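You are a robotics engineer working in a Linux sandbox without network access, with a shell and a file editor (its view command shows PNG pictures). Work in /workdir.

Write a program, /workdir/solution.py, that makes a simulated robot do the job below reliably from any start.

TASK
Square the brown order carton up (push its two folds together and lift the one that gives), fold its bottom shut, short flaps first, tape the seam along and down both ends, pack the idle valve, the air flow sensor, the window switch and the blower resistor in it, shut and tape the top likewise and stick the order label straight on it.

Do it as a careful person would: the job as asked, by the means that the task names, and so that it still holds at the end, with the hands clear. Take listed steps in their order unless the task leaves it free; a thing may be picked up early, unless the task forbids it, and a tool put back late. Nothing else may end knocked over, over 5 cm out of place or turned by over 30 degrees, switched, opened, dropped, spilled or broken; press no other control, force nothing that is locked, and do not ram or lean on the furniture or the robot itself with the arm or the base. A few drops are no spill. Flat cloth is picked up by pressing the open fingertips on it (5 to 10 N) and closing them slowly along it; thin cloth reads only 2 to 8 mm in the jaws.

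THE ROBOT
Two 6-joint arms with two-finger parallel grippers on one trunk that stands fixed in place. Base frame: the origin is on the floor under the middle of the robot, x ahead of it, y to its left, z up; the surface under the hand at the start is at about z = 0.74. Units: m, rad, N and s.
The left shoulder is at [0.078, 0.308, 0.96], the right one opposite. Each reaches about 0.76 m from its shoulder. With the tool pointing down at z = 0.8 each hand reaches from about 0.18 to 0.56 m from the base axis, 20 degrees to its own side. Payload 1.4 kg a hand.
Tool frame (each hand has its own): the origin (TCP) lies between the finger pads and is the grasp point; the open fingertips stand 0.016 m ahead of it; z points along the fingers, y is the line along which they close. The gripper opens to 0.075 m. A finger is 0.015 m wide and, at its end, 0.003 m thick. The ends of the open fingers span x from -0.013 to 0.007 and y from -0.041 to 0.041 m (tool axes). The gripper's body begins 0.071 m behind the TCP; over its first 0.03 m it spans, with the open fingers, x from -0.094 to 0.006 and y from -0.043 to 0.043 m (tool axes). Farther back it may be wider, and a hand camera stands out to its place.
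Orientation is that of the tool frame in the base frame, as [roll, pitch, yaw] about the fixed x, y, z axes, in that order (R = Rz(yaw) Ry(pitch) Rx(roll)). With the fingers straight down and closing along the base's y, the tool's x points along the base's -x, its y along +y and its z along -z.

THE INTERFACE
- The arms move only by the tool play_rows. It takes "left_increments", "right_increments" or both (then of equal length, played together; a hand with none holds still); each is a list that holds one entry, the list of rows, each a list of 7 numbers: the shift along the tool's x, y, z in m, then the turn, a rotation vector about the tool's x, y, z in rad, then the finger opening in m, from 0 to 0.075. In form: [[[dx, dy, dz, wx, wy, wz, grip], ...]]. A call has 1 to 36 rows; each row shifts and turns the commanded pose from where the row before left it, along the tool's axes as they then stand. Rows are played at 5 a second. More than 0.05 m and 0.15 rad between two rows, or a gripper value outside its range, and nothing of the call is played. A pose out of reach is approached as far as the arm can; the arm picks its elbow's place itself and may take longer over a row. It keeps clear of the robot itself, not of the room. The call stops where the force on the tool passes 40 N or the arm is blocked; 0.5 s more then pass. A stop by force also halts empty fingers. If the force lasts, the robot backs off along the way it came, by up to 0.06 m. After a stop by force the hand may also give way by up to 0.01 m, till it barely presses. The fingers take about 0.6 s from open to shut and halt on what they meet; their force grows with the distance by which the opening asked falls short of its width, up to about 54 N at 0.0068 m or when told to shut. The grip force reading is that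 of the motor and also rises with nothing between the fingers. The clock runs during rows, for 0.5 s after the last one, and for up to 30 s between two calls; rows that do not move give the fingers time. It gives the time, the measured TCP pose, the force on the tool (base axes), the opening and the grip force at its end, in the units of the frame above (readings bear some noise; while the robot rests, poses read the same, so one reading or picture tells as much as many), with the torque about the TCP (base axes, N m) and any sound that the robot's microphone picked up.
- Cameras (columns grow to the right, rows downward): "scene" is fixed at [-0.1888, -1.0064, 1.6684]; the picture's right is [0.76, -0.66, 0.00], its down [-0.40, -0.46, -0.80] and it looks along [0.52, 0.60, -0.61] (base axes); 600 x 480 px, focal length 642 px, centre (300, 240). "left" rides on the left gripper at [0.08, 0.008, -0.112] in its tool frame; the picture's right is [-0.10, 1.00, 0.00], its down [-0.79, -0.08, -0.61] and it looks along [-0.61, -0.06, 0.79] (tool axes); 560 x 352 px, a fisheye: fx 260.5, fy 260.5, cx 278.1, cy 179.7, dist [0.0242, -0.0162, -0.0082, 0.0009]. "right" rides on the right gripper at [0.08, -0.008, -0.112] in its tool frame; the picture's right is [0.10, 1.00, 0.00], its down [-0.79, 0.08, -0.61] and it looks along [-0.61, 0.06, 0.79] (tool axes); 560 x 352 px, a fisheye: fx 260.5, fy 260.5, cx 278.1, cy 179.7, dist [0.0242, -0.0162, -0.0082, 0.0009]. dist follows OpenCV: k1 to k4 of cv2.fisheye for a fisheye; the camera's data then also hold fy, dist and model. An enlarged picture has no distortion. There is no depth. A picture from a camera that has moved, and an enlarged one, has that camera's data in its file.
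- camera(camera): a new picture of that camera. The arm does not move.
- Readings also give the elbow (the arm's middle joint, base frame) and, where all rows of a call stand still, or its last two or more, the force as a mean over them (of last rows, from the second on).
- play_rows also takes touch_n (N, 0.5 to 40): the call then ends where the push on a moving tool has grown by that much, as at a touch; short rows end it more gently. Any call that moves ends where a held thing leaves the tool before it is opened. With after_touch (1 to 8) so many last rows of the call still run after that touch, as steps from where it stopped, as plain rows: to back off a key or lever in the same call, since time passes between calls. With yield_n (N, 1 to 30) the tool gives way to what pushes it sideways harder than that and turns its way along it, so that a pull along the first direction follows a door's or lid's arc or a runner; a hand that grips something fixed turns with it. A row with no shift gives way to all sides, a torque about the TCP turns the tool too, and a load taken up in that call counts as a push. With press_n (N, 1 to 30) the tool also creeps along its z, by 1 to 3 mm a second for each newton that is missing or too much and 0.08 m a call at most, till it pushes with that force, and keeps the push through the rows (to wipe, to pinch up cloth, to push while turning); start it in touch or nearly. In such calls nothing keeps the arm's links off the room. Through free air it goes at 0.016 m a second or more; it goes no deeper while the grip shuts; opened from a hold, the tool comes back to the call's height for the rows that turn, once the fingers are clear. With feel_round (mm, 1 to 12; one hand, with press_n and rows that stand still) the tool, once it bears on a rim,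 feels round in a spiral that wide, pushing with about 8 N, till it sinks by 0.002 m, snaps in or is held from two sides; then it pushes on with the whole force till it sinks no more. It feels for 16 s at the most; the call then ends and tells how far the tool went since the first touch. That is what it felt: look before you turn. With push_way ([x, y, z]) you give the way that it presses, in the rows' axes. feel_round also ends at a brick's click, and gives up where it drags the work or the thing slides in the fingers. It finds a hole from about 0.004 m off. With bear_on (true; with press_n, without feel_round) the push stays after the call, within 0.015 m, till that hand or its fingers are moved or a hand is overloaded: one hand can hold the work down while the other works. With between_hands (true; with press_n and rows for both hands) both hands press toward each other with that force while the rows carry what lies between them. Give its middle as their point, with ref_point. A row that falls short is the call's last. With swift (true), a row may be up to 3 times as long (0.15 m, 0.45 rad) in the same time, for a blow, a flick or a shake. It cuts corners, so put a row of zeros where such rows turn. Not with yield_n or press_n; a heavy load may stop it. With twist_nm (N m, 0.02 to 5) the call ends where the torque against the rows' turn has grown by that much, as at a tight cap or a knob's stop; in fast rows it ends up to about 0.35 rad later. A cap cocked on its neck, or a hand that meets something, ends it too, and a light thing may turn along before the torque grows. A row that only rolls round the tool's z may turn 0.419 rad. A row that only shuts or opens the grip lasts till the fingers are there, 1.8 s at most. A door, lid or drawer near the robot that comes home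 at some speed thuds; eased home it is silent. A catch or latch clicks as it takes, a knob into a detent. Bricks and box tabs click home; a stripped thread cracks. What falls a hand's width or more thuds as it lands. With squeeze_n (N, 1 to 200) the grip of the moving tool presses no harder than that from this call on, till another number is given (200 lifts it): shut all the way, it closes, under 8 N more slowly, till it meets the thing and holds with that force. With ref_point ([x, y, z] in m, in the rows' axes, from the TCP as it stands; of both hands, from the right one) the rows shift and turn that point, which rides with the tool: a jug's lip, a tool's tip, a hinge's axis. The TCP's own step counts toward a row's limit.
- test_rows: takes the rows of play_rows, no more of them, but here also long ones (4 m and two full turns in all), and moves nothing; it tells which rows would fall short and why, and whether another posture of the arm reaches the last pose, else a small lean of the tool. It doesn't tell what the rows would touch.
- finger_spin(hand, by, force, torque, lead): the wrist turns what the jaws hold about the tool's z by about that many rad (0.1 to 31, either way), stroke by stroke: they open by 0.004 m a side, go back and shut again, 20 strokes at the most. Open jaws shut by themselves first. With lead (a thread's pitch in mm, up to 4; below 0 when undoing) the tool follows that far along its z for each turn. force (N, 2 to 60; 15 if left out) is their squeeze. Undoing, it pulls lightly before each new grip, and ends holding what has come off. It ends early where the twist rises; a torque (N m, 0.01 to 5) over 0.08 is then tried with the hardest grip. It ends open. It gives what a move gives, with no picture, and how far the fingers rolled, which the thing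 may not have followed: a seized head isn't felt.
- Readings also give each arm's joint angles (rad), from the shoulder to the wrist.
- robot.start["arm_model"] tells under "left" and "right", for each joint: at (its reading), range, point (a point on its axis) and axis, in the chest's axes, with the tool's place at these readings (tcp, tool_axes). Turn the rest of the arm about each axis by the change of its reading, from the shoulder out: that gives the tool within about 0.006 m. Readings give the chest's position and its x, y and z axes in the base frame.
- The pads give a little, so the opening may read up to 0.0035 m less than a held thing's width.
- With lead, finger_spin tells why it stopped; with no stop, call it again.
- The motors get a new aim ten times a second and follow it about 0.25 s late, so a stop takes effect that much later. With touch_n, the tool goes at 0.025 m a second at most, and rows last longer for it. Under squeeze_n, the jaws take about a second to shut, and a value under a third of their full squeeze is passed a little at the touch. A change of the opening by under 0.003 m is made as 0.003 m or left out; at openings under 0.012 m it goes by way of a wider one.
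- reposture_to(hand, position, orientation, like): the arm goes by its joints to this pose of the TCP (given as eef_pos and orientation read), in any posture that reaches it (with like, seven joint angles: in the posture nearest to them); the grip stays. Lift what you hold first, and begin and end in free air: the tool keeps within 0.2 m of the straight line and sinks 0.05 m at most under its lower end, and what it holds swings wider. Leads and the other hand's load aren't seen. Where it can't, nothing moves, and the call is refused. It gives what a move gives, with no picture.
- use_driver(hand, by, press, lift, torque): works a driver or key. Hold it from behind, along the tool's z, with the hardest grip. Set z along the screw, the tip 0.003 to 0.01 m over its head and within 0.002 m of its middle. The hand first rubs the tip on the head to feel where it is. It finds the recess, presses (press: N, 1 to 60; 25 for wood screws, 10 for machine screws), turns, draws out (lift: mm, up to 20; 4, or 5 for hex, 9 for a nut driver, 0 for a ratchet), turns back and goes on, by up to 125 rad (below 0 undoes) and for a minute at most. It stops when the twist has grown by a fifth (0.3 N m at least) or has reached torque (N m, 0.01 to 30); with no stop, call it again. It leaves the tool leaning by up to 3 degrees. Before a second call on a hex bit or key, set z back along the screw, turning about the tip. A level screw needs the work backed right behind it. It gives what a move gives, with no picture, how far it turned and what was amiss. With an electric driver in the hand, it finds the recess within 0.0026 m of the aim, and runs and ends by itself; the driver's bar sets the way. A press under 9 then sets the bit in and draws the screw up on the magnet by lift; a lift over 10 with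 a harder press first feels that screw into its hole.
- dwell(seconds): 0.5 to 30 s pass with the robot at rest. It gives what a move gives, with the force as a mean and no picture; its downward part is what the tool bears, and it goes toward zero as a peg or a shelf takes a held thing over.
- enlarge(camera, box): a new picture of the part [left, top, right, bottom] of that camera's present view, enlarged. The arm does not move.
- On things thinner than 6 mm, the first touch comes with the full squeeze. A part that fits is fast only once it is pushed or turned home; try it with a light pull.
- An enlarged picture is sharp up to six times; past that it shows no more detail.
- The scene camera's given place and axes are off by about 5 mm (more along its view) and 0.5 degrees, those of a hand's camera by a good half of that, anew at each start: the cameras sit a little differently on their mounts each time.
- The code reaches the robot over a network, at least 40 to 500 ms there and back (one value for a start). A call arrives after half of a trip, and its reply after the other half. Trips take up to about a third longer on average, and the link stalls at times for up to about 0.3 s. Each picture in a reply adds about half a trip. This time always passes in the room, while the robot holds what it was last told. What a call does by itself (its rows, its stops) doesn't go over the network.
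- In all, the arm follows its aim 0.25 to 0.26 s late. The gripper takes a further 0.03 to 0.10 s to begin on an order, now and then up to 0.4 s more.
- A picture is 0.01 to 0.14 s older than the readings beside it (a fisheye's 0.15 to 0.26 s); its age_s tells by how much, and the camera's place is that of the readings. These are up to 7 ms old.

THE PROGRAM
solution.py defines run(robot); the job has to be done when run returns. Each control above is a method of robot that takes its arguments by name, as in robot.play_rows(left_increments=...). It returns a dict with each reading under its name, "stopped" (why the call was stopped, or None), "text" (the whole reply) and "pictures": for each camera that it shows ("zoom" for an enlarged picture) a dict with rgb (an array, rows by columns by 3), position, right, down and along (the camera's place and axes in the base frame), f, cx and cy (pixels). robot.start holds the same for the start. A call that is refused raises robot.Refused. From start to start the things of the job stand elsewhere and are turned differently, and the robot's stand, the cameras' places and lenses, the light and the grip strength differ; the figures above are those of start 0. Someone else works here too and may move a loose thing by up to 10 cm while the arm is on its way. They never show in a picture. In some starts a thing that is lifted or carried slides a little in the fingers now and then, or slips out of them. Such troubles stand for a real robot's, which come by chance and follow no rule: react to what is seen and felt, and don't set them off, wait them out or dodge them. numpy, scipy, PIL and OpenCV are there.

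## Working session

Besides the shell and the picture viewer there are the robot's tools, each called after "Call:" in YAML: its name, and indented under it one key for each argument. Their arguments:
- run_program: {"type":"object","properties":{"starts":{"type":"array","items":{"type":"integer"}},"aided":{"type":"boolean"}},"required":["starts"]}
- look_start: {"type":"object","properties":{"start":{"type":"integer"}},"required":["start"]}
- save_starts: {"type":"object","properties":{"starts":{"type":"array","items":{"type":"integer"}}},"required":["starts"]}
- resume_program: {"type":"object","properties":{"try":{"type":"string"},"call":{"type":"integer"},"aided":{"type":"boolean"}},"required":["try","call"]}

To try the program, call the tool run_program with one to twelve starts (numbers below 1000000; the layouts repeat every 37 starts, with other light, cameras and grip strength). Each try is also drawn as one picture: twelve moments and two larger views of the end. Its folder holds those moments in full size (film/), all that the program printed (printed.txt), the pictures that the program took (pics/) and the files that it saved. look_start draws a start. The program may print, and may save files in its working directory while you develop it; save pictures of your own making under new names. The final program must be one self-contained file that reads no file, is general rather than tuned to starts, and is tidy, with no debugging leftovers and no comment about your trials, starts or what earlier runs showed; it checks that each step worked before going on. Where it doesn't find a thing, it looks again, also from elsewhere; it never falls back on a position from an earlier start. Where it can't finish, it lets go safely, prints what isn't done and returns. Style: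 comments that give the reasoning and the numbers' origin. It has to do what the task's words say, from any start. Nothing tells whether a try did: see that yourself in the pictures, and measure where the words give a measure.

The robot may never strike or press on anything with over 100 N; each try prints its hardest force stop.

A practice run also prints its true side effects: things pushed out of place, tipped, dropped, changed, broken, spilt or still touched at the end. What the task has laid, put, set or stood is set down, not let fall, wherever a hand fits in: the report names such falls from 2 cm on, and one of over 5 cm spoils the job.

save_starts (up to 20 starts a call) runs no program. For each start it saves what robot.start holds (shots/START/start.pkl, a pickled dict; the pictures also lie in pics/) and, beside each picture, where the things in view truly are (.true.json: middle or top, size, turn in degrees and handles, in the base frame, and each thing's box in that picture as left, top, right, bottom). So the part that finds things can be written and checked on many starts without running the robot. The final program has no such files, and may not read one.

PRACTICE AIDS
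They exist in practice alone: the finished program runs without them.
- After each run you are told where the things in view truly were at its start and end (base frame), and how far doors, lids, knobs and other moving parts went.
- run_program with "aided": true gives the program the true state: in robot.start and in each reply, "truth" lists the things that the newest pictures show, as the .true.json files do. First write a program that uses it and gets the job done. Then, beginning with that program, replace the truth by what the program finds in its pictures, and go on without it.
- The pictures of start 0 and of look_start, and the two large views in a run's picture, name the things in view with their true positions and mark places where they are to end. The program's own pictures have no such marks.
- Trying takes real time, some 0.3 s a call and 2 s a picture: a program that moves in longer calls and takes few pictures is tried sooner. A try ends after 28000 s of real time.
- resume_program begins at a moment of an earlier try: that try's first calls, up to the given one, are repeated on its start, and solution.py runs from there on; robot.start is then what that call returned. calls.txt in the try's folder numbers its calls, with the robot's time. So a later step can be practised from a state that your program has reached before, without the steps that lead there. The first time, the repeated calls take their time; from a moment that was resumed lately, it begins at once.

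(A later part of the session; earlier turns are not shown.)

```bash
cd /workdir && cat dev/m_kin.py dev/m_arm.py dev/m_body.py dev/m_plan.py
```

```text
from contextlib import suppress
from itertools import product

import numpy as np
import cv2
from scipy.optimize import least_squares, minimize
from scipy.sparse.csgraph import dijkstra
from scipy.spatial.distance import cdist
from scipy.spatial.transform import Rotation

LEFT, RIGHT = SIDES = ("left", "right")
X, Y, Z = np.eye(3)


class Failed(Exception):
    """A step did not work and could not be put right."""


class Missed(Failed):
    """A thing was not where it had been seen, has left the jaws or is in the way. Worth another try."""


# ------------------------------------------------------------------ geometry

def length(v):
    return np.linalg.norm(v, axis=-1)


def unit(v):
    v = np.asarray(v, float)
    return v / (length(v)[..., None] + 1e-12)


def dot(a, b):
    return (np.asarray(a) * b).sum(-1)


def cross(a, b):
    a, b = np.asarray(a), np.asarray(b)
    return a[..., [1, 2, 0]] * b[..., [2, 0, 1]] - a[..., [2, 0, 1]] * b[..., [1, 2, 0]]


def turn_by(vector):
    return cv2.Rodrigues(np.asarray(vector, float))[0]


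def turn_of(R):
    return Rotation.from_matrix(R).as_rotvec()


def rot(axis, degrees):
    return turn_by(unit(axis) * np.radians(degrees))


def pose(p=(0, 0, 0), R=np.eye(3)):
    T = np.zeros(np.broadcast_shapes(np.shape(p)[:-1], np.shape(R)[:-2]) + (4, 4))
    T[..., :3, :3], T[..., :3, 3], T[..., 3, 3] = R, p, 1
    return T


def standing(x, y, yaw, z):
    return pose((x, y, z), rot(Z, yaw))


def inv(T):
    return pose(-T[:3, :3].T @ T[:3, 3], T[:3, :3].T)


def at(T, points):
    return np.asarray(points, float) @ T[:3, :3].T + T[:3, 3]


def frame_zx(z, x):
    z = unit(z)
    x = unit(x - z * dot(z, x)[..., None])
    return np.stack([x, cross(z, x), z + 0 * x], -1)


def frame_zy(z, y):
    return frame_zx(z, cross(y, z))


def between(A, B, t):
    turn = turn_of(A[:3, :3].T @ B[:3, :3])
    return pose(A[:3, 3] * (1 - t) + B[:3, 3] * t, A[:3, :3] @ turn_by(turn * t))


def apart(A, B):
    """Distance and angle between two poses."""
    cosine = (np.trace(A[:3, :3].T @ B[:3, :3]) - 1) / 2
    return np.linalg.norm(A[:3, 3] - B[:3, 3]), np.arccos(np.clip(cosine, -1, 1))


def heading(v):
    return np.degrees(np.arctan2(v[1], v[0]))


def wrap(degrees, period=360):
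    return (degrees + period / 2) % period - period / 2


# ------------------------------------------------------------------ kinematics
# Lengths and ranges are those of robot.start["arm_model"]: a turntable, three
# pitch joints in one upright plane, then the wrist's yaw and roll.

FOOT = {LEFT: np.array([0.06, 0.3, 0.96]), RIGHT: np.array([0.06, -0.3, 0.96])}
SHOULDER, UPPER, FORE, WRIST = 0.02, 0.264, 0.2523, 0.074
FORE_BEND = np.arctan2(0.06, 0.245)
WRIST_IN_TOOL = np.array([-0.044, 0, -0.1663])
LOW = np.array([-2.58, -1.536, 0.035, -1.536, -1.536, -2.059])
HIGH = np.array([2.58, 2.059, 3.054, 1.536, 1.536, 2.059])
SWEEP = np.array([0.45, 0.45, 0.4, 0.26, 0.22, 0.2])      # about how far the hand moves for a radian of each joint
TIP = np.array([0, 0, 0.016])
OPEN = 0.075


def arm_plane(q1):
    """Unit vectors along and across the upright plane that the arm works in."""
    zero = np.zeros_like(q1)
    return np.stack([np.cos(q1), np.sin(q1), zero], -1), np.stack([-np.sin(q1), np.cos(q1), zero], -1)


def inverse(side, T):
    """Joint angles for one tool pose or many, and the room left to the nearest limit (rad; 0.1 m of reach is 1)."""
    x, z = T[..., :3, 0], T[..., :3, 2]
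    wrist = T[..., :3, :3] @ WRIST_IN_TOOL + T[..., :3, 3] - FOOT[side]
    q1 = np.arctan2(wrist[..., 1], wrist[..., 0])
    out, across = arm_plane(q1)
    pitch = np.arctan2(dot(z, out), z[..., 2]) % (2 * np.pi)
    q5 = np.arcsin(np.clip(dot(z, across), -1, 1))
    x0 = np.cos(pitch)[..., None] * out - np.sin(pitch)[..., None] * Z
    q6 = np.arctan2(dot(cross(x0, x), z), dot(x0, x))
    r = dot(wrist, out) - WRIST * np.sin(pitch) - SHOULDER
    h = wrist[..., 2] - WRIST * np.cos(pitch)
    span = np.hypot(r, h)
    bend = np.arccos(np.clip((span ** 2 - UPPER ** 2 - FORE ** 2) / (2 * UPPER * FORE), -1, 1))
    q2 = np.arctan2(r, h) - np.arctan2(FORE * np.sin(bend), UPPER + FORE * np.cos(bend))
    q3 = bend + FORE_BEND
    q = np.stack([q1, q2, q3, pitch - q2 - q3, q5, q6], -1)
    return q, np.minimum(np.minimum(q - LOW, HIGH - q).min(-1), 10 * (UPPER + FORE - span))


def skeleton(side, q):
    """Tool pose, and a point and the axis of each joint, for one set of joint angles or many."""
    q = np.asarray(q, float)
    out, across = arm_plane(q[..., 0])
    q2, q3, q4, q5, q6 = (q[..., k, None] for k in range(1, 6))

    def lean(angle):
        return np.sin(angle) * out + np.cos(angle) * Z

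    pitch = q2 + q3 + q4
    shoulder = FOOT[side] + SHOULDER * out
    elbow = shoulder + UPPER * lean(q2)
    cuff = elbow + FORE * lean(q2 + q3 - FORE_BEND)
    wrist = cuff + WRIST * lean(pitch)
    z = np.cos(q5) * lean(pitch) + np.sin(q5) * across
    x0 = lean(pitch + np.pi / 2)
    x = np.cos(q6) * x0 + np.sin(q6) * cross(z, x0)
    R = np.stack([x, cross(z, x), z], -1)
    points = np.stack([FOOT[side] + 0 * out, shoulder, elbow, cuff, wrist, wrist], -2)
    axes = np.stack([Z + 0 * out, across, across, across, -x0, z], -2)
    return pose(wrist - R @ WRIST_IN_TOOL, R), points, axes


def forward(side, q):
    return skeleton(side, q)[0]


def lever(side, q, point):
    """How a point of the tool moves with each joint (6 x 3)."""
    T, points, axes = skeleton(side, q)
    return cross(axes, at(T, point) - points)


def held_at(point, R, in_tool=TIP):
    """The tool pose that puts a point of the tool, by default the fingertips, there."""
    return pose(np.asarray(point, float) - R @ in_tool, R)

# ------------------------------------------------------------------ moving the soft arms
# Each joint is a spring with dry friction. Both figures come from the lag of the
# joint readings behind the command, set against the force and torque readings.

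STIFFNESS = np.array([76, 76, 76, 9.6, 9.4, 10])
# Beyond the motors, unseen by the readings, a joint has some play and sags for each metre of the
# hand's lever. These two come from matching the hand cameras' pictures over many postures.
PLAY = np.radians([0.16, 0.03, 0, 0, 0.09, 0.09])
SAG, HAND_BALANCE = np.radians([0, 1.0, 1.2, 3.2, 6.0, 0]), np.array([-0.04, 0, -0.13])


def friction_lag(q):
    return np.radians([0.38, max(0.3, 1.0 + 0.9 * np.sin(q[1])), 1.05, 0.9, 0.8, 0.67])


class Arm:
    """Where one arm is meant to be, and the command that gets it there."""

    def __init__(self, side, readings):
        self.side, self.readings = side, readings
        self.offset = np.zeros(6)             # how far each joint truly lies from its reading
        self.mount = pose()                   # and the camera from its given place
        self.sliding = np.zeros(6)            # the way each joint last went, -1 to 1
        self.q, self.sent = self.joints, self.reading
        self.trim = np.zeros(6)               # what the spring model leaves unexplained
        self.push, self.grip = np.zeros(3), float(np.clip(self.gap, 0, OPEN))
        self.empty()

    def empty(self):
        self.held, self.taken_at = 0.0, None  # the width of what it holds, and the pose in which it took that
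        self.load = np.zeros((0, 4))          # balls (x, y, z, radius) round it
        self.weight, self.weight_at, self.push_at = 0.0, TIP, TIP

    @property
    def reading(self):
        turn = Rotation.from_euler("xyz", self.readings[self.side + "_orientation"])
        return pose(self.readings[self.side + "_eef_pos"], turn.as_matrix())

    def unread(self, q):
        return self.offset - PLAY * self.sliding - SAG * lever(self.side, q, HAND_BALANCE)[:, 2]

    @property
    def joints(self):
        q = inverse(self.side, self.reading)[0]
        return q + self.unread(q)

    @property
    def tool(self):
        return forward(self.side, self.joints)

    @property
    def tip(self):
        return at(self.tool, TIP)

    @property
    def aim(self):
        return forward(self.side, self.q)

    @property
    def gap(self):
        return self.readings[self.side + "_finger_gap"]

    @property
    def holding(self):
        return 0 < self.held < 3 * self.gap

    def command(self, q, push):
        """The pose to send so that friction, load and push leave the joints at q."""
        self.sliding = np.clip(self.sliding + (q - self.q) / np.radians(0.25), -1, 1)
        self.q, self.push = q, push
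        torque = lever(self.side, q, self.push_at) @ push + lever(self.side, q, self.weight_at) @ (self.weight * Z)
        ahead = q - self.unread(q) + friction_lag(q) * self.sliding + self.trim + torque / STIFFNESS
        return forward(self.side, np.clip(ahead, LOW + [0, 0, 0.3, 0.005, 0.005, 0.005], HIGH - 0.005))


class Arms:
    """Plays joint paths and straight lines on one arm or both."""

    def __init__(self, robot):
        self.robot = robot
        self.readings = dict(robot.start)
        self.arm = {side: Arm(side, self.readings) for side in SIDES}
        self.moving, self.heard = False, ""

    def call(self, control, **arguments):
        reply = getattr(self.robot, control)(**arguments)
        self.readings.update(reply)
        self.moving = control == "play_rows"
        self.heard += "".join(line for line in reply["text"].splitlines() if line.startswith("heard"))
        return reply

    def play(self, paths, push=None, grip=None, **options):
        """paths: joint angles by side, one per row. push: the force to exert at the end, or one per row.
        grip: the opening, or the first and last one. Tells whether all of it was within reach."""
        count = max(len(path) for path in paths.values())
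        targets, openings = {}, {}
        for side, path in paths.items():
            arm = self.arm[side]
            openings[side] = np.linspace(*np.broadcast_to((grip or {}).get(side, arm.grip), 2), count + 1)[1:]
            arm.grip = float(openings[side][-1])
            forces = np.asarray((push or {}).get(side, arm.push), float)
            if forces.ndim == 1:
                forces = np.linspace(arm.push, forces, count + 1)[1:]
            path = list(path) + [path[-1]] * (count - len(path))
            targets[side] = [arm.command(q, force) for q, force in zip(path, forces)]
        rows = {side: [] for side in paths}
        for k in range(count):
            # A row may span 0.05 m and 0.15 rad at most.
            steps = [np.divide(apart(self.arm[side].sent, targets[side][k]), (0.048, 0.145)) for side in paths]
            pieces = int(1 + np.max(steps))
            for side in paths:
                arm = self.arm[side]
                begin = arm.sent
                for piece in range(1, pieces + 1):
                    T = between(begin, targets[side][k], piece / pieces)
                    step, arm.sent = inv(arm.sent) @ T, T
                    rows[side].append([float(v) for v in (*step[:3, 3], *turn_of(step[:3, :3]), openings[side][k])])
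        for first in range(0, max(map(len, rows.values())), 36):
            part = {side + "_increments": [rows[side][first:first + 36]] for side in paths}
            reply = self.call("play_rows", **part, **options)
            if reply["stopped"] or "out of reach" in reply["text"]:
                # After a stop the robot takes its present pose as the command.
                for side in paths:
                    arm = self.arm[side]
                    arm.q, arm.sent, arm.sliding, arm.push = arm.joints, arm.reading, np.zeros(6), np.zeros(3)
                if reply["stopped"]:
                    raise Missed(reply["stopped"])
                return False
        if any(self.arm[side].held and not self.arm[side].holding for side in paths):
            raise Missed("a thing has slipped out of the jaws")
        return True

    def line(self, ways, pace=0.025, rest=0, **options):
        """Straight lines through the poses given by side, at pace metres a row."""
        ways = {side: way if isinstance(way, list) else [way] for side, way in ways.items()}
        paths = {side: [] for side in ways}
        now = {side: self.arm[side].aim for side in ways}
        for k in range(max(map(len, ways.values()))):
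            goal = {side: way[min(k, len(way) - 1)] for side, way in ways.items()}
            count = int(1 + np.max([np.divide(apart(now[side], goal[side]), (pace, 4 * pace)) for side in ways]))
            for side in ways:
                for i in range(1, count + 1):
                    q, room = inverse(side, between(now[side], goal[side], i / count))
                    if room < -0.1:
                        raise Missed("the %s arm cannot reach" % side)
                    paths[side].append(np.clip(q, LOW, HIGH))
            now = goal
        return self.play({side: path + path[-1:] * rest for side, path in paths.items()}, **options)

    def stay(self, sides, rows=2, **options):
        return self.play({side: [self.arm[side].q] * rows for side in sides}, **options)

    def set_grip(self, side, opening, rows=4, **options):
        return self.stay([side], rows, grip={side: opening}, **options)

    def grasp(self, side, widths, squeeze):
        """Shut the jaws on a thing whose width lies between these two."""
        arm = self.arm[side]
        self.set_grip(side, 0, 7, squeeze_n=squeeze)
        if not widths[0] < arm.gap < widths[1]:
            self.set_grip(side, OPEN)
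            raise Missed("the jaws have not got the thing")
        arm.held, arm.taken_at = arm.gap, arm.aim

    def settle(self, *sides, within=0.0015):
        """In free air: trim the command until the joints read what they should."""
        for _ in range(3):
            off = [side for side in sides if np.linalg.norm(
                at(self.arm[side].tool, self.arm[side].push_at) - at(self.arm[side].aim, self.arm[side].push_at)) > within]
            if not off:
                return
            for side in off:
                arm = self.arm[side]
                short = arm.q - arm.joints
                wrong = np.abs(short) > np.radians(0.12)
                onward = wrong & (short * arm.sliding > 0.8 * np.abs(short))
                arm.trim = np.clip(arm.trim + short * np.where(onward, 1.0, 0.5 * wrong), -0.06, 0.06)
                arm.sliding = np.where(wrong, np.sign(short), arm.sliding)
            self.stay(off)

    def wait(self, seconds):
        self.call("dwell", seconds=seconds)

# ------------------------------------------------------------------ what may collide
# The arm and hand are a set of balls, everything else is boxes.

# One finger: x, distance outward from its pad, z and radius. It is a triangular
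# plate, straight along its +x edge and thickening towards the palm.
FINGER = np.array([[0.000, 0.000, 0.010, 0.006], [-0.008, 0.001, -0.006, 0.009], [-0.003, 0.006, -0.026, 0.010],
                   [-0.031, 0.006, -0.026, 0.011], [-0.008, 0.012, -0.053, 0.016], [-0.045, 0.012, -0.053, 0.018],
                   [-0.078, 0.010, -0.063, 0.016]])
# Palm, motor, camera stalk, camera and the ends of the fingers' rails: x, y, z and radius.
PALM = np.array([[-0.044, 0, -0.092, 0.049], [-0.044, 0, -0.135, 0.036], [0.010, 0, -0.138, 0.014],
                 [0.048, 0, -0.132, 0.014], [0.088, 0, -0.125, 0.028]]
                + [[x, y, -0.08, 0.012] for x in (-0.012, -0.076) for y in (-0.037, 0.037)])
# The four long edges of the shut fingers: where each begins at the tip, and the way it runs.
RIDGE_START = np.array([[x, y, 0.016] for x in (0.007, -0.008) for y in (0.003, -0.003)])
RIDGE_WAY = np.array([[x, y, -1] for x in (0, -1) for y in (0.36, -0.36)])


def hand_balls(opening):
    fingers = [(FINGER + [0, opening / 2, 0, 0]) * [1, sign, 1, 1] for sign in (1, -1)]
    return np.vstack([np.stack(fingers, 1).reshape(-1, 4), PALM])


def body_balls(side, q, opening, load=np.zeros((0, 4))):
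    """Centres (... x n x 3) and radii of the balls of hand, load and arm; the two fingertips come first."""
    T, points, axes = skeleton(side, q)
    riding = np.vstack([hand_balls(opening), load])
    shoulder, elbow, cuff, wrist = (points[..., k, :] for k in range(1, 5))
    # The forearm is cranked: it leaves the elbow 0.06 m off the joint.
    chord = unit(cuff - elbow)
    crank = cuff - 0.245 * (np.cos(FORE_BEND) * chord + np.sin(FORE_BEND) * cross(axes[..., 1, :], chord))
    links = [(wrist, 0.04), (wrist + 0.062 * axes[..., 4, :], 0.044), (cuff, 0.048), (elbow, 0.06)]
    links += [(cuff + t * (crank - cuff), 0.042) for t in (0.2, 0.4, 0.6, 0.8, 1.0)]
    links += [(shoulder + t * (elbow - shoulder), 0.048) for t in (0.0, 0.25, 0.5, 0.75)]
    centres = np.concatenate([riding[:, :3] @ np.swapaxes(T[..., :3, :3], -1, -2) + T[..., None, :3, 3],
                              np.stack([centre for centre, _ in links], -2)], -2)
    return centres, np.concatenate([riding[:, 3], [radius for _, radius in links]])


class Box:
    """A box, given by a frame and its lowest and highest corner in that frame."""

    SIGNS = np.array([[x, y, z] for x in (-1, 1) for y in (-1, 1) for z in (-1, 1)])

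    def __init__(self, frame, low, high):
        self.frame = frame @ pose((np.asarray(low) + high) / 2)
        self.half = (np.asarray(high) - low) / 2

    def distance(self, points):
        """Below 0 inside."""
        beyond = np.abs((points - self.frame[:3, 3]) @ self.frame[:3, :3]) - self.half
        return length(np.maximum(beyond, 0)) + np.minimum(beyond.max(-1), 0)

    def entry(self, starts, ways, margin=0.0):
        """After how many of their ways rays enter the box; infinite where they miss it."""
        ways = ways @ self.frame[:3, :3] + 1e-9
        middle, half = (self.frame[:3, 3] - starts) @ self.frame[:3, :3] / ways, (self.half + margin) / np.abs(ways)
        first = np.maximum((middle - half).max(-1), 0)
        return np.where(first < (middle + half).min(-1), first, np.inf)

    def corners(self):
        return at(self.frame, self.SIGNS * self.half)

    def points(self):
        return at(self.frame, grid(*(np.linspace(-1, 1, count) for count in (7, 5, 4))) * self.half)

    def placed(self, frame):
        return Box(frame @ self.frame, -self.half, self.half)


# The beam that carries both arms, and the mast behind them, as the scene camera shows them.
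TRUNK = [Box(pose(), (-0.1, -0.44, 0.77), (0.17, 0.44, 0.85)), Box(pose(), (-0.1, -0.07, 0), (0.04, 0.07, 1.7))]

# ------------------------------------------------------------------ choosing poses and ways

def grid(*values):
    return np.stack(np.meshgrid(*values, indexing="ij"), -1).reshape(-1, len(values)).astype(float)


def over(excess, tolerance):
    """A cost that is 0 without excess and 1 at the tolerance."""
    return (np.maximum(excess, 0) / tolerance) ** 2


def attitudes(side, point, leans=range(-30, 81, 10), swings=range(-45, 46, 15), rolls=range(-105, 106, 15)):
    """Tool orientations near a point: leaning away from the shoulder, swung to the side and rolled (degrees)."""
    lean, swing, roll = grid(leans, swings, rolls).T
    q = np.stack([heading(point - FOOT[side]) + 0 * lean, 0 * lean, 0 * lean, 180 - lean, swing, roll], -1)
    return forward(side, np.radians(q))[:, :3, :3]


def rise(R, normal):
    """By how many degrees the shut fingers rise from a face that their tips touch."""
    return np.degrees(np.arcsin((unit(RIDGE_WAY) @ np.swapaxes(R, -1, -2) @ normal).min(-1)))


def poking(point, R, normal):
    """Tool poses that put the foremost corner of the shut fingertips on a point of a face."""
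    corners = RIDGE_START @ np.swapaxes(R, 1, 2)
    return pose(point - corners[np.arange(len(R)), (corners @ normal).argmin(1)], R)


def other(side):
    return LEFT if side == RIGHT else RIGHT


class Planner(Arms):
    """Arms that know what stands round them."""

    def __init__(self, robot):
        super().__init__(robot)
        self.table = 0.74
        self.solids = {"trunk": TRUNK}

    def boxes(self, *without):
        return [box for name, boxes in self.solids.items() if name not in without for box in boxes]

    def gaps(self, side, q, boxes, opening=None, alone=False, load=None):
        """The centre of each ball of the arm and how clear it is of the table, the boxes and the other arm."""
        arm, mate = self.arm[side], self.arm[other(side)]
        load = arm.load if load is None else load
        centres, radii = body_balls(side, q, arm.grip if opening is None else opening, load)
        free = centres[..., 2] - self.table
        for box in boxes:
            free = np.minimum(free, box.distance(centres))
        # The hand and its load may also meet their own upper arm, whose balls come last.
        riding = len(FINGER) * 2 + len(PALM) + len(load)
        own = length(centres[..., :riding, None, :] - centres[..., None, -4:, :]) - radii[-4:]
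        free[..., :riding] = np.minimum(free[..., :riding], own.min(-1))
        if not alone:
            balls, sizes = body_balls(mate.side, mate.q, mate.grip, mate.load)
            free = np.minimum(free, (cdist(centres.reshape(-1, 3), balls) - sizes).min(-1).reshape(free.shape))
        return centres, free - radii

    def strain(self, side, poses, boxes, touching=2, **how):
        """Joint angles, and a cost that passes 1 as a joint nears its limit or a ball, but the first few, a box."""
        q, room = inverse(side, poses)
        cost = over(0.2 - room, 0.12) + 100 * (room < 0)
        near = room > -0.1
        free = self.gaps(side, q[near], boxes, **how)[1][:, touching:]
        cost[near] += ((np.maximum(0.025 - free, 0) / 0.018) ** 3).max(-1)
        return q, cost

    def choose(self, side, steps, boxes=None, liking=None, **how):
        """One pose from each step's options, so that the whole way is easy, clear and smooth. Gives its worst cost too."""
        total = before = None
        trail = []
        for k, options in enumerate(steps):
            q, cost = self.strain(side, options, boxes[k] if boxes else self.boxes(), **how)
            cost = cost + (liking[k] if liking else 0)
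            keep = np.argsort(cost)[:400]
            q, cost = q[keep], cost[keep]
            onward = np.zeros((len(q), 1)) if k == 0 else total + 3 * cdist(q, before, "sqeuclidean")
            trail.append((options[keep], cost, onward.argmin(1)))
            total, before = cost + onward.min(1), q
        way, worst, index = [], 0, total.argmin()
        for options, cost, came_from in trail[::-1]:
            way, worst, index = [options[index]] + way, max(worst, cost[index]), came_from[index]
        return way, worst

    def easiest(self, side, options, moves, boxes, liking=0, **how):
        """The option that is best at its worst when it is carried through these moves, and that cost."""
        costs = np.zeros(len(options))
        for k, move in enumerate(moves):
            hopeful = np.argsort(costs + liking)[:600 if k else None]
            costs[np.setdiff1d(np.arange(len(costs)), hopeful)] = np.inf
            costs[hopeful] = np.maximum(costs[hopeful], self.strain(side, move @ options[hopeful], boxes, **how)[1])
        return options[(costs + liking).argmin()], (costs + liking).min()

    def beside(self, side, options, lift, boxes, opening, way):
        """The easiest of these poses, reached from that high above, that leaves room for the other arm on its way."""
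        mate = self.arm[other(side)]
        q, cost = self.strain(side, options, boxes, touching=4, opening=opening, alone=True)
        cost += self.strain(side, pose(lift * Z) @ options, boxes, touching=4, opening=opening, alone=True)[1]
        balls, sizes = body_balls(mate.side, inverse(mate.side, np.array(way))[0], 0.022, mate.load)
        good = np.argsort(cost)[:2500]
        centres, radii = body_balls(side, q[good], opening)
        free = (cdist(centres.reshape(-1, 3), balls.reshape(-1, 3)) - np.tile(sizes, len(balls))).min(1).reshape(len(good), -1) - radii
        cost = cost[good] + (np.maximum(0.04 - free.min(1), 0) / 0.025) ** 3 + (1 + options[good, 2, 2])
        note(self, side, [options[good[cost.argmin()]]], [cost.min(), 1000 + 1000 * free.min(1)[cost.argmin()]])
        return options[good[cost.argmin()]]

    def route(self, side, goal, opening):
        """A clear joint path: the shortest way through a cloud of postures, checked link by link."""
        arm, boxes = self.arm[side], self.boxes()
        ends = np.array([arm.q, goal])
        opening = max(opening, arm.grip)
        end_centres, end_free = self.gaps(side, ends, boxes, opening)

        def link(a, b, step):
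            return np.linspace(a, b, 2 + int(np.abs((b - a) * SWEEP).max() / step))

        def clear(a, b, margin):
            # The ends may lie close to something, so the margin opens like a funnel from them.
            centres, free = self.gaps(side, link(a, b, 0.008), boxes, opening)
            funnel = (end_free[:, None] + 0.2 * length(centres - end_centres[:, None])).min(0)
            return (free > np.minimum(margin, funnel - 0.004)).all()

        random = np.random.default_rng(0)
        tools = forward(side, ends)[random.integers(2, size=150)]
        away = random.uniform((-0.1, -0.1, 0), (0.06, 0.1, 0.25), (150, 3)) - 0.05 * tools[:, :3, 2]
        backed, room = inverse(side, pose(away * random.uniform(0.2, 1, (150, 1))) @ tools)
        loose = ends[0] + random.uniform(size=(150, 1)) * (goal - ends[0]) + random.normal(0, 0.35, (150, 6))
        cloud = np.vstack([backed[room > 0.03], np.clip(loose, LOW + 0.1, HIGH - 0.1)])
        for margin in (0.03, 0.015, 0.005):
            nodes = np.array([*ends, *(q for q in cloud if clear(q, q, margin))]) if not clear(*ends, margin) else ends
            lengths = cdist(nodes * SWEEP, nodes * SWEEP) + 0.02
            for _ in range(300):
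                before = dijkstra(lengths, indices=0, return_predecessors=True)[1]
                if before[1] < 0:
                    break
                chain = [1]
                while chain[0]:
                    chain.insert(0, before[chain[0]])
                links = list(zip(chain, chain[1:]))
                blocked = [pair for pair in links if not clear(*nodes[list(pair)], margin)]
                if not blocked:
                    return [q for pair in links for q in [*link(*nodes[list(pair)], 0.03)[1:], nodes[pair[1]]]]
                for pair in blocked:
                    lengths[pair] = 0
        raise Missed("the %s arm finds no clear way" % side)

    def go(self, side, T, opening=None):
        """Through free air to a pose."""
        opening = self.arm[side].grip if opening is None else opening
        goal, room = inverse(side, T)
        if room < -0.05:
            raise Missed("the %s arm cannot reach" % side)
        for _ in range(3):
            path = self.route(side, np.clip(goal, LOW, HIGH), opening)
            if self.play({side: path}, push={side: np.zeros(3)}, grip={side: opening}):
                return
        raise Missed("the %s arm is blocked on its way" % side)

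    def go_both(self, poses):
        """With shut jaws. The arm whose goal is the clearer of the other arm goes first."""
        room = {side: self.gaps(side, inverse(side, T)[0], [], 0)[1][6:].min() for side, T in poses.items()}
        first = max(room, key=room.get)
        if room[first] < 0.02:
            self.make_room(first)
        for side in (first, other(first)):
            self.go(side, poses[side], 0)

    def park(self, side):
        """Drawn in and turned outward, high above the table."""
        T = forward(side, np.radians([-5 if side == LEFT else -35, -15, 85, 75, 0, 0]))
        if apart(T, self.arm[side].aim)[0] > 0.01:
            self.go(side, T)

    def make_room(self, side):
        self.park(other(side))

    def set_down(self, side, way):
        """Down along these poses, open just enough, and back."""
        arm = self.arm[side]
        self.go(side, way[0])
        self.settle(side, within=0.003)
        self.line({side: way[1:]}, pace=0.008)
        trace(self, side, 'down %.4f' % arm.gap)
        arm.empty()
        self.stay([side])
        self.set_grip(side, min(max(arm.gap, 0.04) + 0.016, OPEN))
        self.line({side: way[-2::-1]}, pace=0.014)

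    def let_go(self):
        """After a mishap: stop pushing, draw the hands up, put back what they still hold, and park them."""
        for side, arm in self.arm.items():
            if not (arm.holding and len(arm.load)):
                arm.empty()
                self.set_grip(side, min(arm.gap + 0.02, OPEN), push={side: 0 * Z})
            with suppress(Failed):
                self.line({side: pose(0.04 * Z - 0.02 * arm.aim[:3, 2]) @ arm.aim}, pace=0.008, push={side: 0 * Z})
        for side in SIDES + SIDES:            # the first may have to wait for the second
            with suppress(Failed):
                if self.arm[side].holding:
                    self.set_down(side, [pose(z * Z) @ self.arm[side].taken_at for z in (0.05, 0)])
                self.arm[side].empty()
                self.park(side)
```

```bash
cd /workdir && cat dev/m_erect.py dev/m_pack.py dev/m_carton.py dev/m_things.py
```

```text
# ------------------------------------------------------------------ squaring the carton up

# The hinges of the lower and of the raised fold, in the flat carton's frame. It gapes by 2 degrees, which gives a push
# only 3.5 mm of leverage, and each millimetre that a fingertip bears beside a hinge takes half a millimetre of that away.
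FOLDS = np.array([[-LONG / 2, 0, 0.003], [LONG / 2 + SHORT, 0, 0.0105]])
FLAT = np.array([(LONG + SHORT) / 2, WALL / 2 + FLAP, 0.012])      # half its length, half its width, and its height
FLAT_TOP = pose((SHORT / 2, 0, FLAT[2]))


def prodding(flat, fold, higher=0.0):
    """Tool poses with one finger on the table and a corner of the other on a fold, and how unlike the best one each is."""
    inward = -np.sign(fold[0])
    tilt, aside, twist, turned = grid(range(20, 51, 5), range(-55, 56, 5), range(-40, 41, 10), (1, -1)).T
    pointing = inward * np.tan(np.radians(tilt))[:, None] * X + np.tan(np.radians(aside))[:, None] * Y - Z
    R = frame_zy(pointing, turned[:, None] * arm_plane(np.radians(twist))[0])
    corners = RIDGE_START @ np.swapaxes(R, 1, 2)
    corners = np.take_along_axis(corners, np.argsort(-inward * corners[..., :1], 1), 1)
    behind = np.concatenate([corners[:, 1:] - corners[:, :1], RIDGE_WAY @ np.swapaxes(R, 1, 2)], 1)
    sharp = np.degrees(np.arctan2(-inward * behind[..., 0], np.abs(behind[..., 2]))).min(1)
    parting = inward * turned[:, None] * R[:, :, 1]
    opening = (fold[2] + higher + np.minimum(behind[:, :3, 2].min(1), 0)) / np.maximum(parting[:, 2], 0.01)
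    liking = (np.maximum(12 - sharp, 0) / 12) ** 2 + (aside / 100) ** 2 + (twist / 80) ** 2 + (np.minimum(opening, 0) / 0.002) ** 2
    good = (liking < 1.5) & (parting[:, 2] > 0.25)
    tips = corners[:, 0] + parting * opening[:, None] / 2
    return (flat @ pose(fold + higher * Z - tips, R))[good], liking[good]


def fold_arc(flat, angle, radius=SHORT):
    """How the fold that gives has moved when the carton has opened by that angle."""
    return pose(flat[:3, :3] @ (rot(Y, -angle) @ (radius * X) - SHORT * X))


class Erecting(Shoving):

    def plan_opening(self, flat, higher=0.0):
        """The hand that lifts, its pose on the raised fold, the other's pose on the lower fold, and the cost."""
        along = flat[:3, 0]
        lifter, boxes = RIGHT if along[1] < 0.3 else LEFT, self.boxes("carton")
        options, liking = prodding(flat, FOLDS[0])
        stop, first = self.easiest(other(lifter), options, [pose(-0.008 * along), pose(0.03 * Z - 0.01 * along)], boxes, liking,
                                   touching=4, opening=0, alone=True)
        options, liking = prodding(flat, FOLDS[1], higher)
        lift, second = self.easiest(lifter, options, [fold_arc(flat, angle) for angle in (90, 45, 136)] + [pose(0.01 * along)], boxes, liking,
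                                    touching=4, opening=0.015, alone=True)
        # Leaning over, its wall hangs 44 degrees above the table beyond the lower fold.
        wall = at(flat @ pose(FOLDS[0], rot(Y, -136)), grid(np.linspace(0.04, SHORT, 6), np.linspace(-1, 1, 7) * FLAT[1], [0]))
        return lifter, lift, stop, max(first, second) + over(0.015 - min(box.distance(wall).min() for box in boxes), 0.01)

    def look_for_flat(self):
        points, views = at(self.flat @ FLAT_TOP, Box.SIGNS * FLAT * 1.2), []
        for side in SIDES:
            self.park(side)
        for again in range(3):
            views += [self.look_at(side, points, 0.42, again) for side in SIDES]
            with suppress(Failed):
                return self.find_flat(views)
        raise Failed("the flat carton is not in sight")

    def clear_flat(self):
        """Shove the flat carton to where both hands get at its folds."""
        card, hands = Box(pose(), -FLAT, FLAT * (1, 1, 0)), Box(pose(), (-FLAT[0] - 0.04, -0.03, 0), (FLAT[0] + 0.04, 0.02, 0))
        for attempt in range(12):
            top = self.flat @ FLAT_TOP
            yaw = heading(top[:3, 0])
            places = all_standing(np.arange(0.36, 0.55, 0.025), np.arange(-0.45, 0, 0.025), np.clip(yaw, (-100, -115), (-80, -70)), top[2, 3])
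            costs = over(0.015 - self.room_round(places, card), 0.01) + over(0.05 - self.room_round(places, hands, 1), 0.04) + 10 * remoteness(places, top)
            goal = self.better_place(top, places[np.argsort(costs)[:50:2]], lambda place: self.plan_opening(place @ inv(FLAT_TOP))[3], 1.3 + 0.2 * attempt)
            if goal is None:
                return
            self.flat = self.shove(top, card.placed(top), GYRATION, goal, self.solids["carton"]) @ inv(FLAT_TOP)
            self.solids["carton"] = flat_boxes(self.flat)
            self.look_for_flat()
            print('  flat now', (self.flat @ FLAT_TOP)[:2, 3].round(3), round(heading(self.flat[:3, 0])))

    def square_up(self):
        """The hands' height is known to a millimetre or two, so a fold that does not give is tried higher and lower."""
        for higher in (0, 0.0015, -0.0015, 0.003, 0.0007, -0.0007, 0.002, -0.003):
            self.clear_flat()
            try:
                if self.open_carton(higher):
                    return self.find_carton(shear=6)
            except Failed as trouble:
                print("MISSED", trouble)
                self.let_go()
            self.look_for_flat()
        raise Failed("the carton does not open")

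    def open_carton(self, higher=0.0):
        """One fingertip stands behind the lower fold. The other pushes the raised fold towards it and lifts it.
        Tells whether the fold gave."""
        along = self.flat[:3, 0]
        flat = pose(-0.005 * along) @ self.flat            # where it will lie once it is pushed up to the first fingertip
        lifter, lift, stop, cost = self.plan_opening(flat, higher)
        stopper = other(lifter)
        note(self, lifter, [lift], [cost]); note(self, stopper, [stop], [cost])

        def push(angle, force):
            """Gives how much farther apart the fingertips stay than the folds would be."""
            inward = flat[:3, :3] @ rot(Y, -0.45 * angle) @ -X
            self.line({lifter: fold_arc(flat, angle) @ lift, stopper: stop}, pace=0.004 if angle < 20 else 0.01, rest=3 * (angle < 10),
                      push={lifter: force * inward, stopper: 0.65 * force * along - 0.2 * force * Z})
            trace(self, stopper, angle, 1); trace(self, lifter, angle)
            lifting, stopping = (self.arm[side].tip - at(self.arm[side].aim, TIP) for side in (lifter, stopper))
            return (lifting - stopping) @ along

        self.go_both({lifter: pose(0.014 * along + 0.03 * Z) @ lift, stopper: pose(0.03 * Z) @ stop})
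        self.set_grip(lifter, 2 * (at(lift, RIDGE_START)[:, 2].min() - self.table) / abs(lift[2, 1]), 1)
        self.settle(*SIDES)
        self.line({stopper: stop, lifter: pose(0.014 * along) @ lift}, pace=0.006, push=dict.fromkeys(SIDES, -Z))
        self.line({lifter: lift}, pace=0.004)
        print('gap', self.arm[lifter].grip, self.arm[lifter].gap); trace(self, lifter, 'in', 1)
        # The fold gives from about 10 N on. The arms bend by some 6 mm; more, and a fingertip has slipped off.
        gave = push(0, 7) > -0.016
        if gave:
            for angle, force in ((0, 11), (6, 13), (7, 20), (16, 15)):
                push(angle, force)
            # If the carton has risen flat instead, its folds are now 0.024 farther apart.
            gave = -0.02 < push(40, 7) < 0.003
        if not gave:
            self.line({lifter: pose(0.004 * Z) @ lift, stopper: stop}, pace=0.008, push={lifter: -3 * along, stopper: -Z})
            self.line({lifter: [pose(0.012 * along + z * Z) @ lift for z in (0.004, 0.04)], stopper: [stop, pose(0.04 * Z) @ stop]},
                      pace=0.008, push=dict.fromkeys(SIDES, 0 * Z))
            return False
        for angle in (60, 80):
            push(angle, 6)
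        self.lean_over(lifter, lift, flat, 136, 25)
        return True

    def lean_over(self, side, groove, flat, until, seconds):
        """The corners spring back by some 45 degrees, so the carton is held leaning that far past square.
        The fingertip bears down on it, or it would slide away instead."""
        def on_top(angle):
            return pose(0.003 * Z - 0.01 * flat[:3, 0]) @ fold_arc(flat, angle) @ groove

        self.line({side: on_top(85)}, pace=0.004, push={side: -9 * Z})
        self.line({other(side): pose(0.03 * Z - 0.01 * flat[:3, 0]) @ self.arm[other(side)].aim}, pace=0.01, push={other(side): 0 * Z})
        self.solids["carton"] = [Box(flat, (-0.12, -0.14, 0), (0.15, 0.14, 0.18))]
        self.make_room(side)
        trace(self, side, 85)
        self.line({side: [on_top(angle) for angle in np.linspace(95, until, 5)]}, pace=0.01, push={side: -3 * Z})
        self.wait(seconds)
        trace(self, side, until)
        self.line({side: [on_top(angle) for angle in np.linspace(until, 105, 4)] + [pose(0.035 * Z) @ on_top(95)]}, pace=0.012, push={side: 0 * Z})
        self.expect(Carton(flat @ pose((0, -WALL / 2, (SHORT + CARD) / 2), rot(X, 90)), WALL + FLAP))

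# ------------------------------------------------------------------ packing
# With its camera the hand is nearly as long as the carton. Only the right one reaches all of the
# bottom, and only with some grips. So a part that it cannot take that way is first laid ready for it.

def tilted(yaw, roll, pitch):
    return Rotation.from_euler("ZXY", np.c_[yaw, roll, pitch], degrees=True).as_matrix()


PART_GRIPS = held_at(0.01 * Z, tilted(*grid((0, 180), (0, -10, 10), range(120, 241, 10)).T))
PART_BALLS = np.array([[x, 0, PART[2] / 2, PART[1] / 2] for x in (-0.02, 0.02)])
PART_GYRATION = length(PART[:2]) / 12 ** 0.5
BOTTOM = 2 * CARD - WALL - CARD / 2           # its inside, in the carton's frame
# Two rows of two: where along the carton they go, and how far they are slid there. The second row
# shoves the first up to the near end, which leaves the far flap room to be creased right down.
ROWS, LANES = [(-0.063, 0), (0.012, 0.026)], np.array([-0.034, -0.024, 0.034, 0.044])


class Packing(Taping):

    last_lane = laid_ready = 0

    def shaft(self):
        """The carton with thick walls, which cannot slip between the hand's balls."""
        return [Box(self.carton.crease(edge), (-0.06, -0.14, -WALL), (CARD / 2, 0.14, FLAP)) for edge in INWARD] + self.boxes("carton")

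    def plan_stowing(self, lanes):
        """For each grip the best tool pose in the next row, and its cost. The part may come down a little tilted."""
        along, slide = ROWS[self.packed // 2]
        x, y, yaw, roll, pitch = grid([along], lanes, (-12, 0, 12), (-9, 0, 9), range(-10, 11, 5)).T
        height = BOTTOM + 0.003 + np.radians(np.abs(np.c_[pitch, roll])) @ PART[:2] / 2
        poses = self.carton.frame @ pose(np.c_[x, y, height], tilted(yaw, roll, pitch)) @ PART_GRIPS[:, None]
        liking = (yaw / 20) ** 2 + (roll / 20) ** 2 + (pitch / 20) ** 2 + 30 * (0.044 - np.abs(y))
        costs = np.max([[self.strain(RIGHT, pose(back * self.carton.frame[:3, 0]) @ options, self.shaft(), opening=0.055, alone=True)[1]
                         for options in poses] for back in {0, slide}], 0) + liking
        return poses[np.arange(len(poses)), costs.argmin(1)], costs.min(1)

    def part_costs(self, side, places, grips, but):
        """How hard each grip is on a part in each place, with one part out of the way."""
        poses, boxes = (places[:, None] @ grips).reshape(-1, 4, 4), [box for box in self.boxes() if box is not self.solids["parts"][but]]
        costs = [self.strain(side, pose(z * Z) @ poses, boxes, touching=0, opening=0.07, alone=True)[1] for z in (0, 0.055)]
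        return np.maximum(*costs).reshape(len(places), -1)

    def take_part(self, side, k, grip):
        """It is looked at once more from just above."""
        arm, part = self.arm[side], self.parts[k]
        self.make_room(side)
        self.go(side, pose(0.055 * Z) @ part @ grip, 0.07)
        self.settle(side, within=0.003)
        self.expect_parts(self.parts[:k] + self.parts[k + 1:])
        view = self.look(side)
        view.hide_boxes(self.boxes("trunk"), margin=0)
        found, match = self.fit_part([view], part, 3)
        seen_parts(self, [view], [(found, match), (part, 0)])
        if match < 0.2 or np.greater(apart(found, part), (0.016, 0.35)).any():
            raise Missed("a part has been moved")
        self.line({side: [pose(0.04 * Z) @ found @ grip, found @ grip]}, pace=0.012)
        self.grasp(side, (0.008, 0.066), 30)
        arm.load = np.c_[at(inv(grip), PART_BALLS[:, :3]), PART_BALLS[:, 3]]
        self.line({side: pose(0.05 * Z) @ found @ grip}, pace=0.012)
        print('gap', arm.gap)

    def stow(self, T):
        """Straight up from the pose in the carton. Higher up the hand has to lean away from its shoulder."""
        down = pose(ROWS[self.packed // 2][1] * self.carton.frame[:3, 0]) @ T
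        tip = at(down, TIP)
        outward = unit((tip - FOOT[RIGHT]) * (1, 1, 0))
        options = np.array([held_at(tip + share * (self.carton.middle - tip) * (1, 1, 0), rot(cross(outward, Z), lean) @ T[:3, :3])
                            for share in (0, 0.2, 0.4, 0.6) for lean in range(0, 41, 4)])
        steps = [pose(z * Z) @ options for z in (0.205, 0.16, 0.12, 0.08, 0.04)] + [down[None], T[None]]
        way, cost = self.choose(RIGHT, steps, [self.shaft()] * len(steps), opening=0.055, alone=True)
        note(self, RIGHT, way, [cost])
        self.set_down(RIGHT, way)

    def pick_costs(self):
        """By side, part and grip."""
        return np.array([[self.part_costs(side, part[None], PART_GRIPS, k)[0] for k, part in enumerate(self.parts)] for side in SIDES])

    def turn_part(self, k):
        """Far out the hand has to lean, so the jaws only get round a part that points towards it. Another is first pushed round."""
        part, box = self.parts[k], self.solids["parts"][k]
        places = part @ all_standing((-0.02, 0, 0.02), (-0.02, 0, 0.02), range(-80, 81, 20), 0)
        costs = np.min([self.part_costs(side, places, PART_GRIPS[::2], k).min(1) for side in SIDES], 0)
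        self.shove(part, box, PART_GYRATION, places[(costs + 10 * remoteness(places, part)).argmin()], [box])
        if not self.look_for_parts(len(self.parts), self.parts):
            raise Missed("a part is not in sight")

    def lay_ready(self, k, wanted, site):
        """Move a part to where it is clear of the carton's site, and the right hand can take it with one of the wanted grips."""
        picks = self.pick_costs()[:, k]
        if picks.min() > 5 + self.laid_ready:
            return self.turn_part(k)
        side, picks = SIDES[picks.min(1).argmin()], picks[picks.min(1).argmin()]
        first, second = np.argsort(picks)[:10], np.argsort(wanted)[:4]
        places = all_standing(np.arange(0.2, 0.6, 0.03), np.arange(-0.5, 0.3, 0.03), range(0, 360, 20), self.table)
        others = [box for box in self.boxes() if box is not self.solids["parts"][k]] + [hull(self.carton.height).placed(self.carton.frame)]
        places = places[np.min([box.distance(places[:, :3, 3]) for box in others] + [within(self.outline, places[:, :3, 3])], 0) > 0.055]
        setting = self.part_costs(side, places, PART_GRIPS[first], k) + picks[first]
        costs = (setting.min(1) + (self.part_costs(RIGHT, places, PART_GRIPS[second], k) + wanted[second]).min(1)
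                 + over(0.1 - hull(self.carton.height).placed(site).distance(places[:, :3, 3]), 0.035))
        best = (costs + remoteness(places, self.parts[k])).argmin()
        grip = PART_GRIPS[first[setting[best].argmin()]]
        note(self, side, [places[best] @ grip], [costs[best] - wanted.min()])
        self.take_part(side, k, grip)
        self.set_down(side, [pose(z * Z) @ places[best] @ grip for z in (0.05, 0.001)])
        self.expect_parts(self.parts + [places[best]])

    def pack_next(self):
        """Stow a part, or lay the one ready that is easiest to take."""
        poses, wanted = self.plan_stowing(LANES[(LANES * self.last_lane < 0) | (self.packed % 2 == 0)])
        picks = self.pick_costs()
        costs = picks[SIDES.index(RIGHT)] + wanted
        k, grip = np.unravel_index(costs.argmin(), costs.shape)
        if costs.min() > wanted.min() + 2.5 + self.laid_ready:
            self.laid_ready += 1
            return self.lay_ready(picks.min((0, 2)).argmin(), wanted, self.carton.frame)
        note(self, RIGHT, [poses[grip]], [costs.min() - wanted.min()])
        self.take_part(RIGHT, k, PART_GRIPS[grip])
        self.stow(poses[grip])
        self.packed, self.laid_ready, self.last_lane = self.packed + 1, 0, at(inv(self.carton.frame) @ poses[grip], TIP)[1]
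        self.find_carton(); TRACE and (cam(self, RIGHT), parts_true(self))

    def handle_part(self, action, *arguments):
        """After a mishap the parts are looked for anew."""
        known = list(self.parts)
        try:
            action(*arguments)
        except Missed as trouble:
            print('MISSED', trouble)
            lost = [pose(arm.tip) for arm in self.arm.values() if arm.held and not arm.holding]
            inside = hull(WALL, 0.3).placed(self.carton.frame).distance(self.arm[RIGHT].tip) < 0.03
            self.let_go()
            self.find_carton()
            if not self.look_for_parts(4 - self.packed, known + lost):
                if not (self.taped and inside) or len(self.parts) < 3 - self.packed:
                    raise Failed("a part is not in sight")
                self.packed += 1              # it has fallen into the carton

    def stand_up(self):
        """Parts that lie where the carton has to stand are first moved aside."""
        self.solids["parts"] = []
        site, ideal = self.workplace()
        self.expect_parts(self.parts)
        for _ in range(4):
            if self.workplace()[1] < ideal + 2:
                break
            k = hull(self.carton.height).placed(site).distance(np.array(self.parts)[:, :3, 3]).argmin()
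            self.handle_part(self.lay_ready, k, 1 + PART_GRIPS[:, 2, 2], site)
        self.to_workplace(self.working_costs)

    def pack(self):
        if not self.packed:
            self.to_workplace(self.working_costs)
        for _ in range(30):
            if self.packed == 4:
                return
            self.handle_part(self.pack_next)
        raise Failed("not all parts can be packed")

# ------------------------------------------------------------------ the carton
# Sizes between the creases, as measured on the carton; its weight in N as read while it hangs in the jaws.

LONG, SHORT, WALL, FLAP, CARD, CARTON_WEIGHT = 0.24, 0.17, 0.101, 0.085, 0.004, 1.1
NEAR, FAR = ENDS = ("near", "far")
INWARD = {NEAR: 0, RIGHT: 90, FAR: 180, LEFT: 270}


class Carton:
    """The opened carton. Its frame lies amid the creases of the end in work, x along the seam, z out of that end.
    Its height runs from there to the other end, with that end's flaps while they are open."""

    def __init__(self, frame, height, shear=0.0, folded=None):
        self.frame, self.height, self.shear = frame, height, shear
        self.folded = dict(folded or dict.fromkeys(INWARD, 0.0))

    @property
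    def middle(self):
        return at(self.frame, -WALL / 2 * Z)

    def moved(self, x=0.0, y=0.0, yaw=0.0, shear=0.0):
        move = standing(x, y, yaw, 0)
        return Carton(pose(self.middle) @ move @ pose(-self.middle) @ self.frame, self.height, self.shear + shear, self.folded)

    def crease(self, edge):
        """A frame on a flap's crease, x inward. The short flaps are creased one thickness lower."""
        R, shear = rot(Z, INWARD[edge]), rot(Z, self.shear)
        if edge in ENDS:
            return self.frame @ pose(R @ (-LONG / 2, 0, -CARD), shear @ R)
        return self.frame @ pose(shear @ R @ (-SHORT / 2, 0, 0), R)

    def flap(self, edge, angle=None):
        """That frame turned with the flap, which runs along its z."""
        return self.crease(edge) @ pose(R=rot(Y, self.folded[edge] if angle is None else angle))

    def boxes(self, **angles):
        boxes = []
        for edge in INWARD:
            crease, half = self.crease(edge), np.array([CARD, SHORT if edge in ENDS else LONG, 0]) / 2
            depth = self.height - 2 * CARD * (edge in ENDS)
            flap = crease @ pose(R=rot(Y, angles.get(edge, self.folded[edge])))
            boxes += [Box(crease, -half - depth * Z, half), Box(flap, -half, half + FLAP * Z)]
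        return boxes

    def tape(self, eye):
        """The corners of the tape along the seam, which is 0.048 wide, unless that point sees it only edge on or from behind."""
        strip = Box(self.frame, (-LONG / 2, -0.02, CARD / 2), (LONG / 2, 0.02, CARD / 2))
        return [strip.corners()] if unit(at(inv(self.frame), eye))[2] > 0.25 else []

    def resting(self, table):
        """The four ways in which it may come to rest round its long axis, the nearest first."""
        points, axis = at(inv(self.frame), np.vstack(corners_of(self.boxes()))), self.frame[:3, 0] * (1, 1, 0)
        middle = (points.min(0) + points.max(0)) / 2
        frames = [held_at(at(self.frame, middle), frame_zx(rot(axis, turn) @ Z, axis), middle) for turn in (0, 90, 180, 270)]
        return [Carton(pose((table - at(frame, points)[:, 2].min()) * Z) @ frame, self.height, self.shear, self.folded)
                for frame in sorted(frames, key=lambda frame: apart(frame, self.frame)[1])]

# ------------------------------------------------------------------ the other things
# Sizes as measured on them. The tape gun's frame lies amid it as it lies on its side:
# x towards the nose, z up. It rolls towards its -y.

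GUN_HALF, GUN_WEIGHT, GUN_BALANCE = 0.029, 4.2, np.array([0.01, 0, 0])
ROLLER, ROLLER_RADIUS = np.array([0.141, -0.05, 0.003]), 0.0125
ROLL, ROLL_RADIUS, HANDLE_Y = np.array([0.036, 0.0085, 0]), 0.054, -0.0175
GUN_BALLS = np.array([[*(ROLLER + z * Z), ROLLER_RADIUS] for z in (0.013, -0.013)] + [[0.1, -0.025, 0, 0.025], [*ROLL, 0.058]]
                     + [[x, HANDLE_Y, 0, 0.018] for x in (-0.04, -0.075, -0.11, -0.14)])
GUN_SHAPE = [np.array([ROLL + ROLL_RADIUS * rot(Z, angle) @ X + z * Z for angle in range(0, 360, 20) for z in (-0.027, 0.027)]),
             Box(pose(), (-0.1535, HANDLE_Y - 0.011, -0.018), (-0.023, HANDLE_Y + 0.011, 0.014)).corners()]
LABEL, FEEDER_HEIGHT = np.array([0.114, 0.076, 0]), 0.075
PART = np.array([0.074, 0.044, 0.031])        # the four parts are within 0.006 of this


def part_box(place, size=PART + 0.006):
    """A part's frame lies on the table under its middle."""
    return Box(place, np.multiply(size, (-0.5, -0.5, 0)), np.multiply(size, (0.5, 0.5, 1)))


def gun_boxes(gun):
    return [Box(gun, (-0.02, -0.05, -GUN_HALF), (0.092, 0.063, GUN_HALF)), Box(gun, (0.09, -0.063, -GUN_HALF), (0.154, -0.01, GUN_HALF)),
            Box(gun, (-0.154, -0.03, -0.018), (-0.02, -0.005, 0.016))]


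def feeder_boxes(label):
    """The label's x runs from its free end into the feeder."""
    return [Box(label, (-0.033, -0.06, -FEEDER_HEIGHT), (0.085, 0.06, 0))]


def sheet_boxes(foot):
    """The instruction sheet, leaning back along x from the middle of its foot, and the stand behind it."""
    return [Box(foot @ pose(R=rot(Y, 30)), (0, -0.215, 0), (0.06, 0.215, 0.315)), Box(foot, (0.08, -0.215, 0), (0.26, 0.215, 0.12))]


def flat_boxes(flat):
    """The flat carton's layers. Its frame lies on the table under the lower long wall, x towards the fold that gives."""
    half, gap = WALL / 2 + FLAP, CARD / 2
    return [Box(flat, (gap - LONG / 2, -half, 0), (LONG / 2, half, CARD)),
            Box(flat @ pose(-LONG / 2 * X, rot(Y, -2)), (gap, CARD - half, 0.003), (SHORT + gap, half - CARD, 0.007)),
            Box(flat, (SHORT - LONG / 2 + gap, -half, 0.005), (SHORT + LONG / 2 - gap, half, 0.013))]
```

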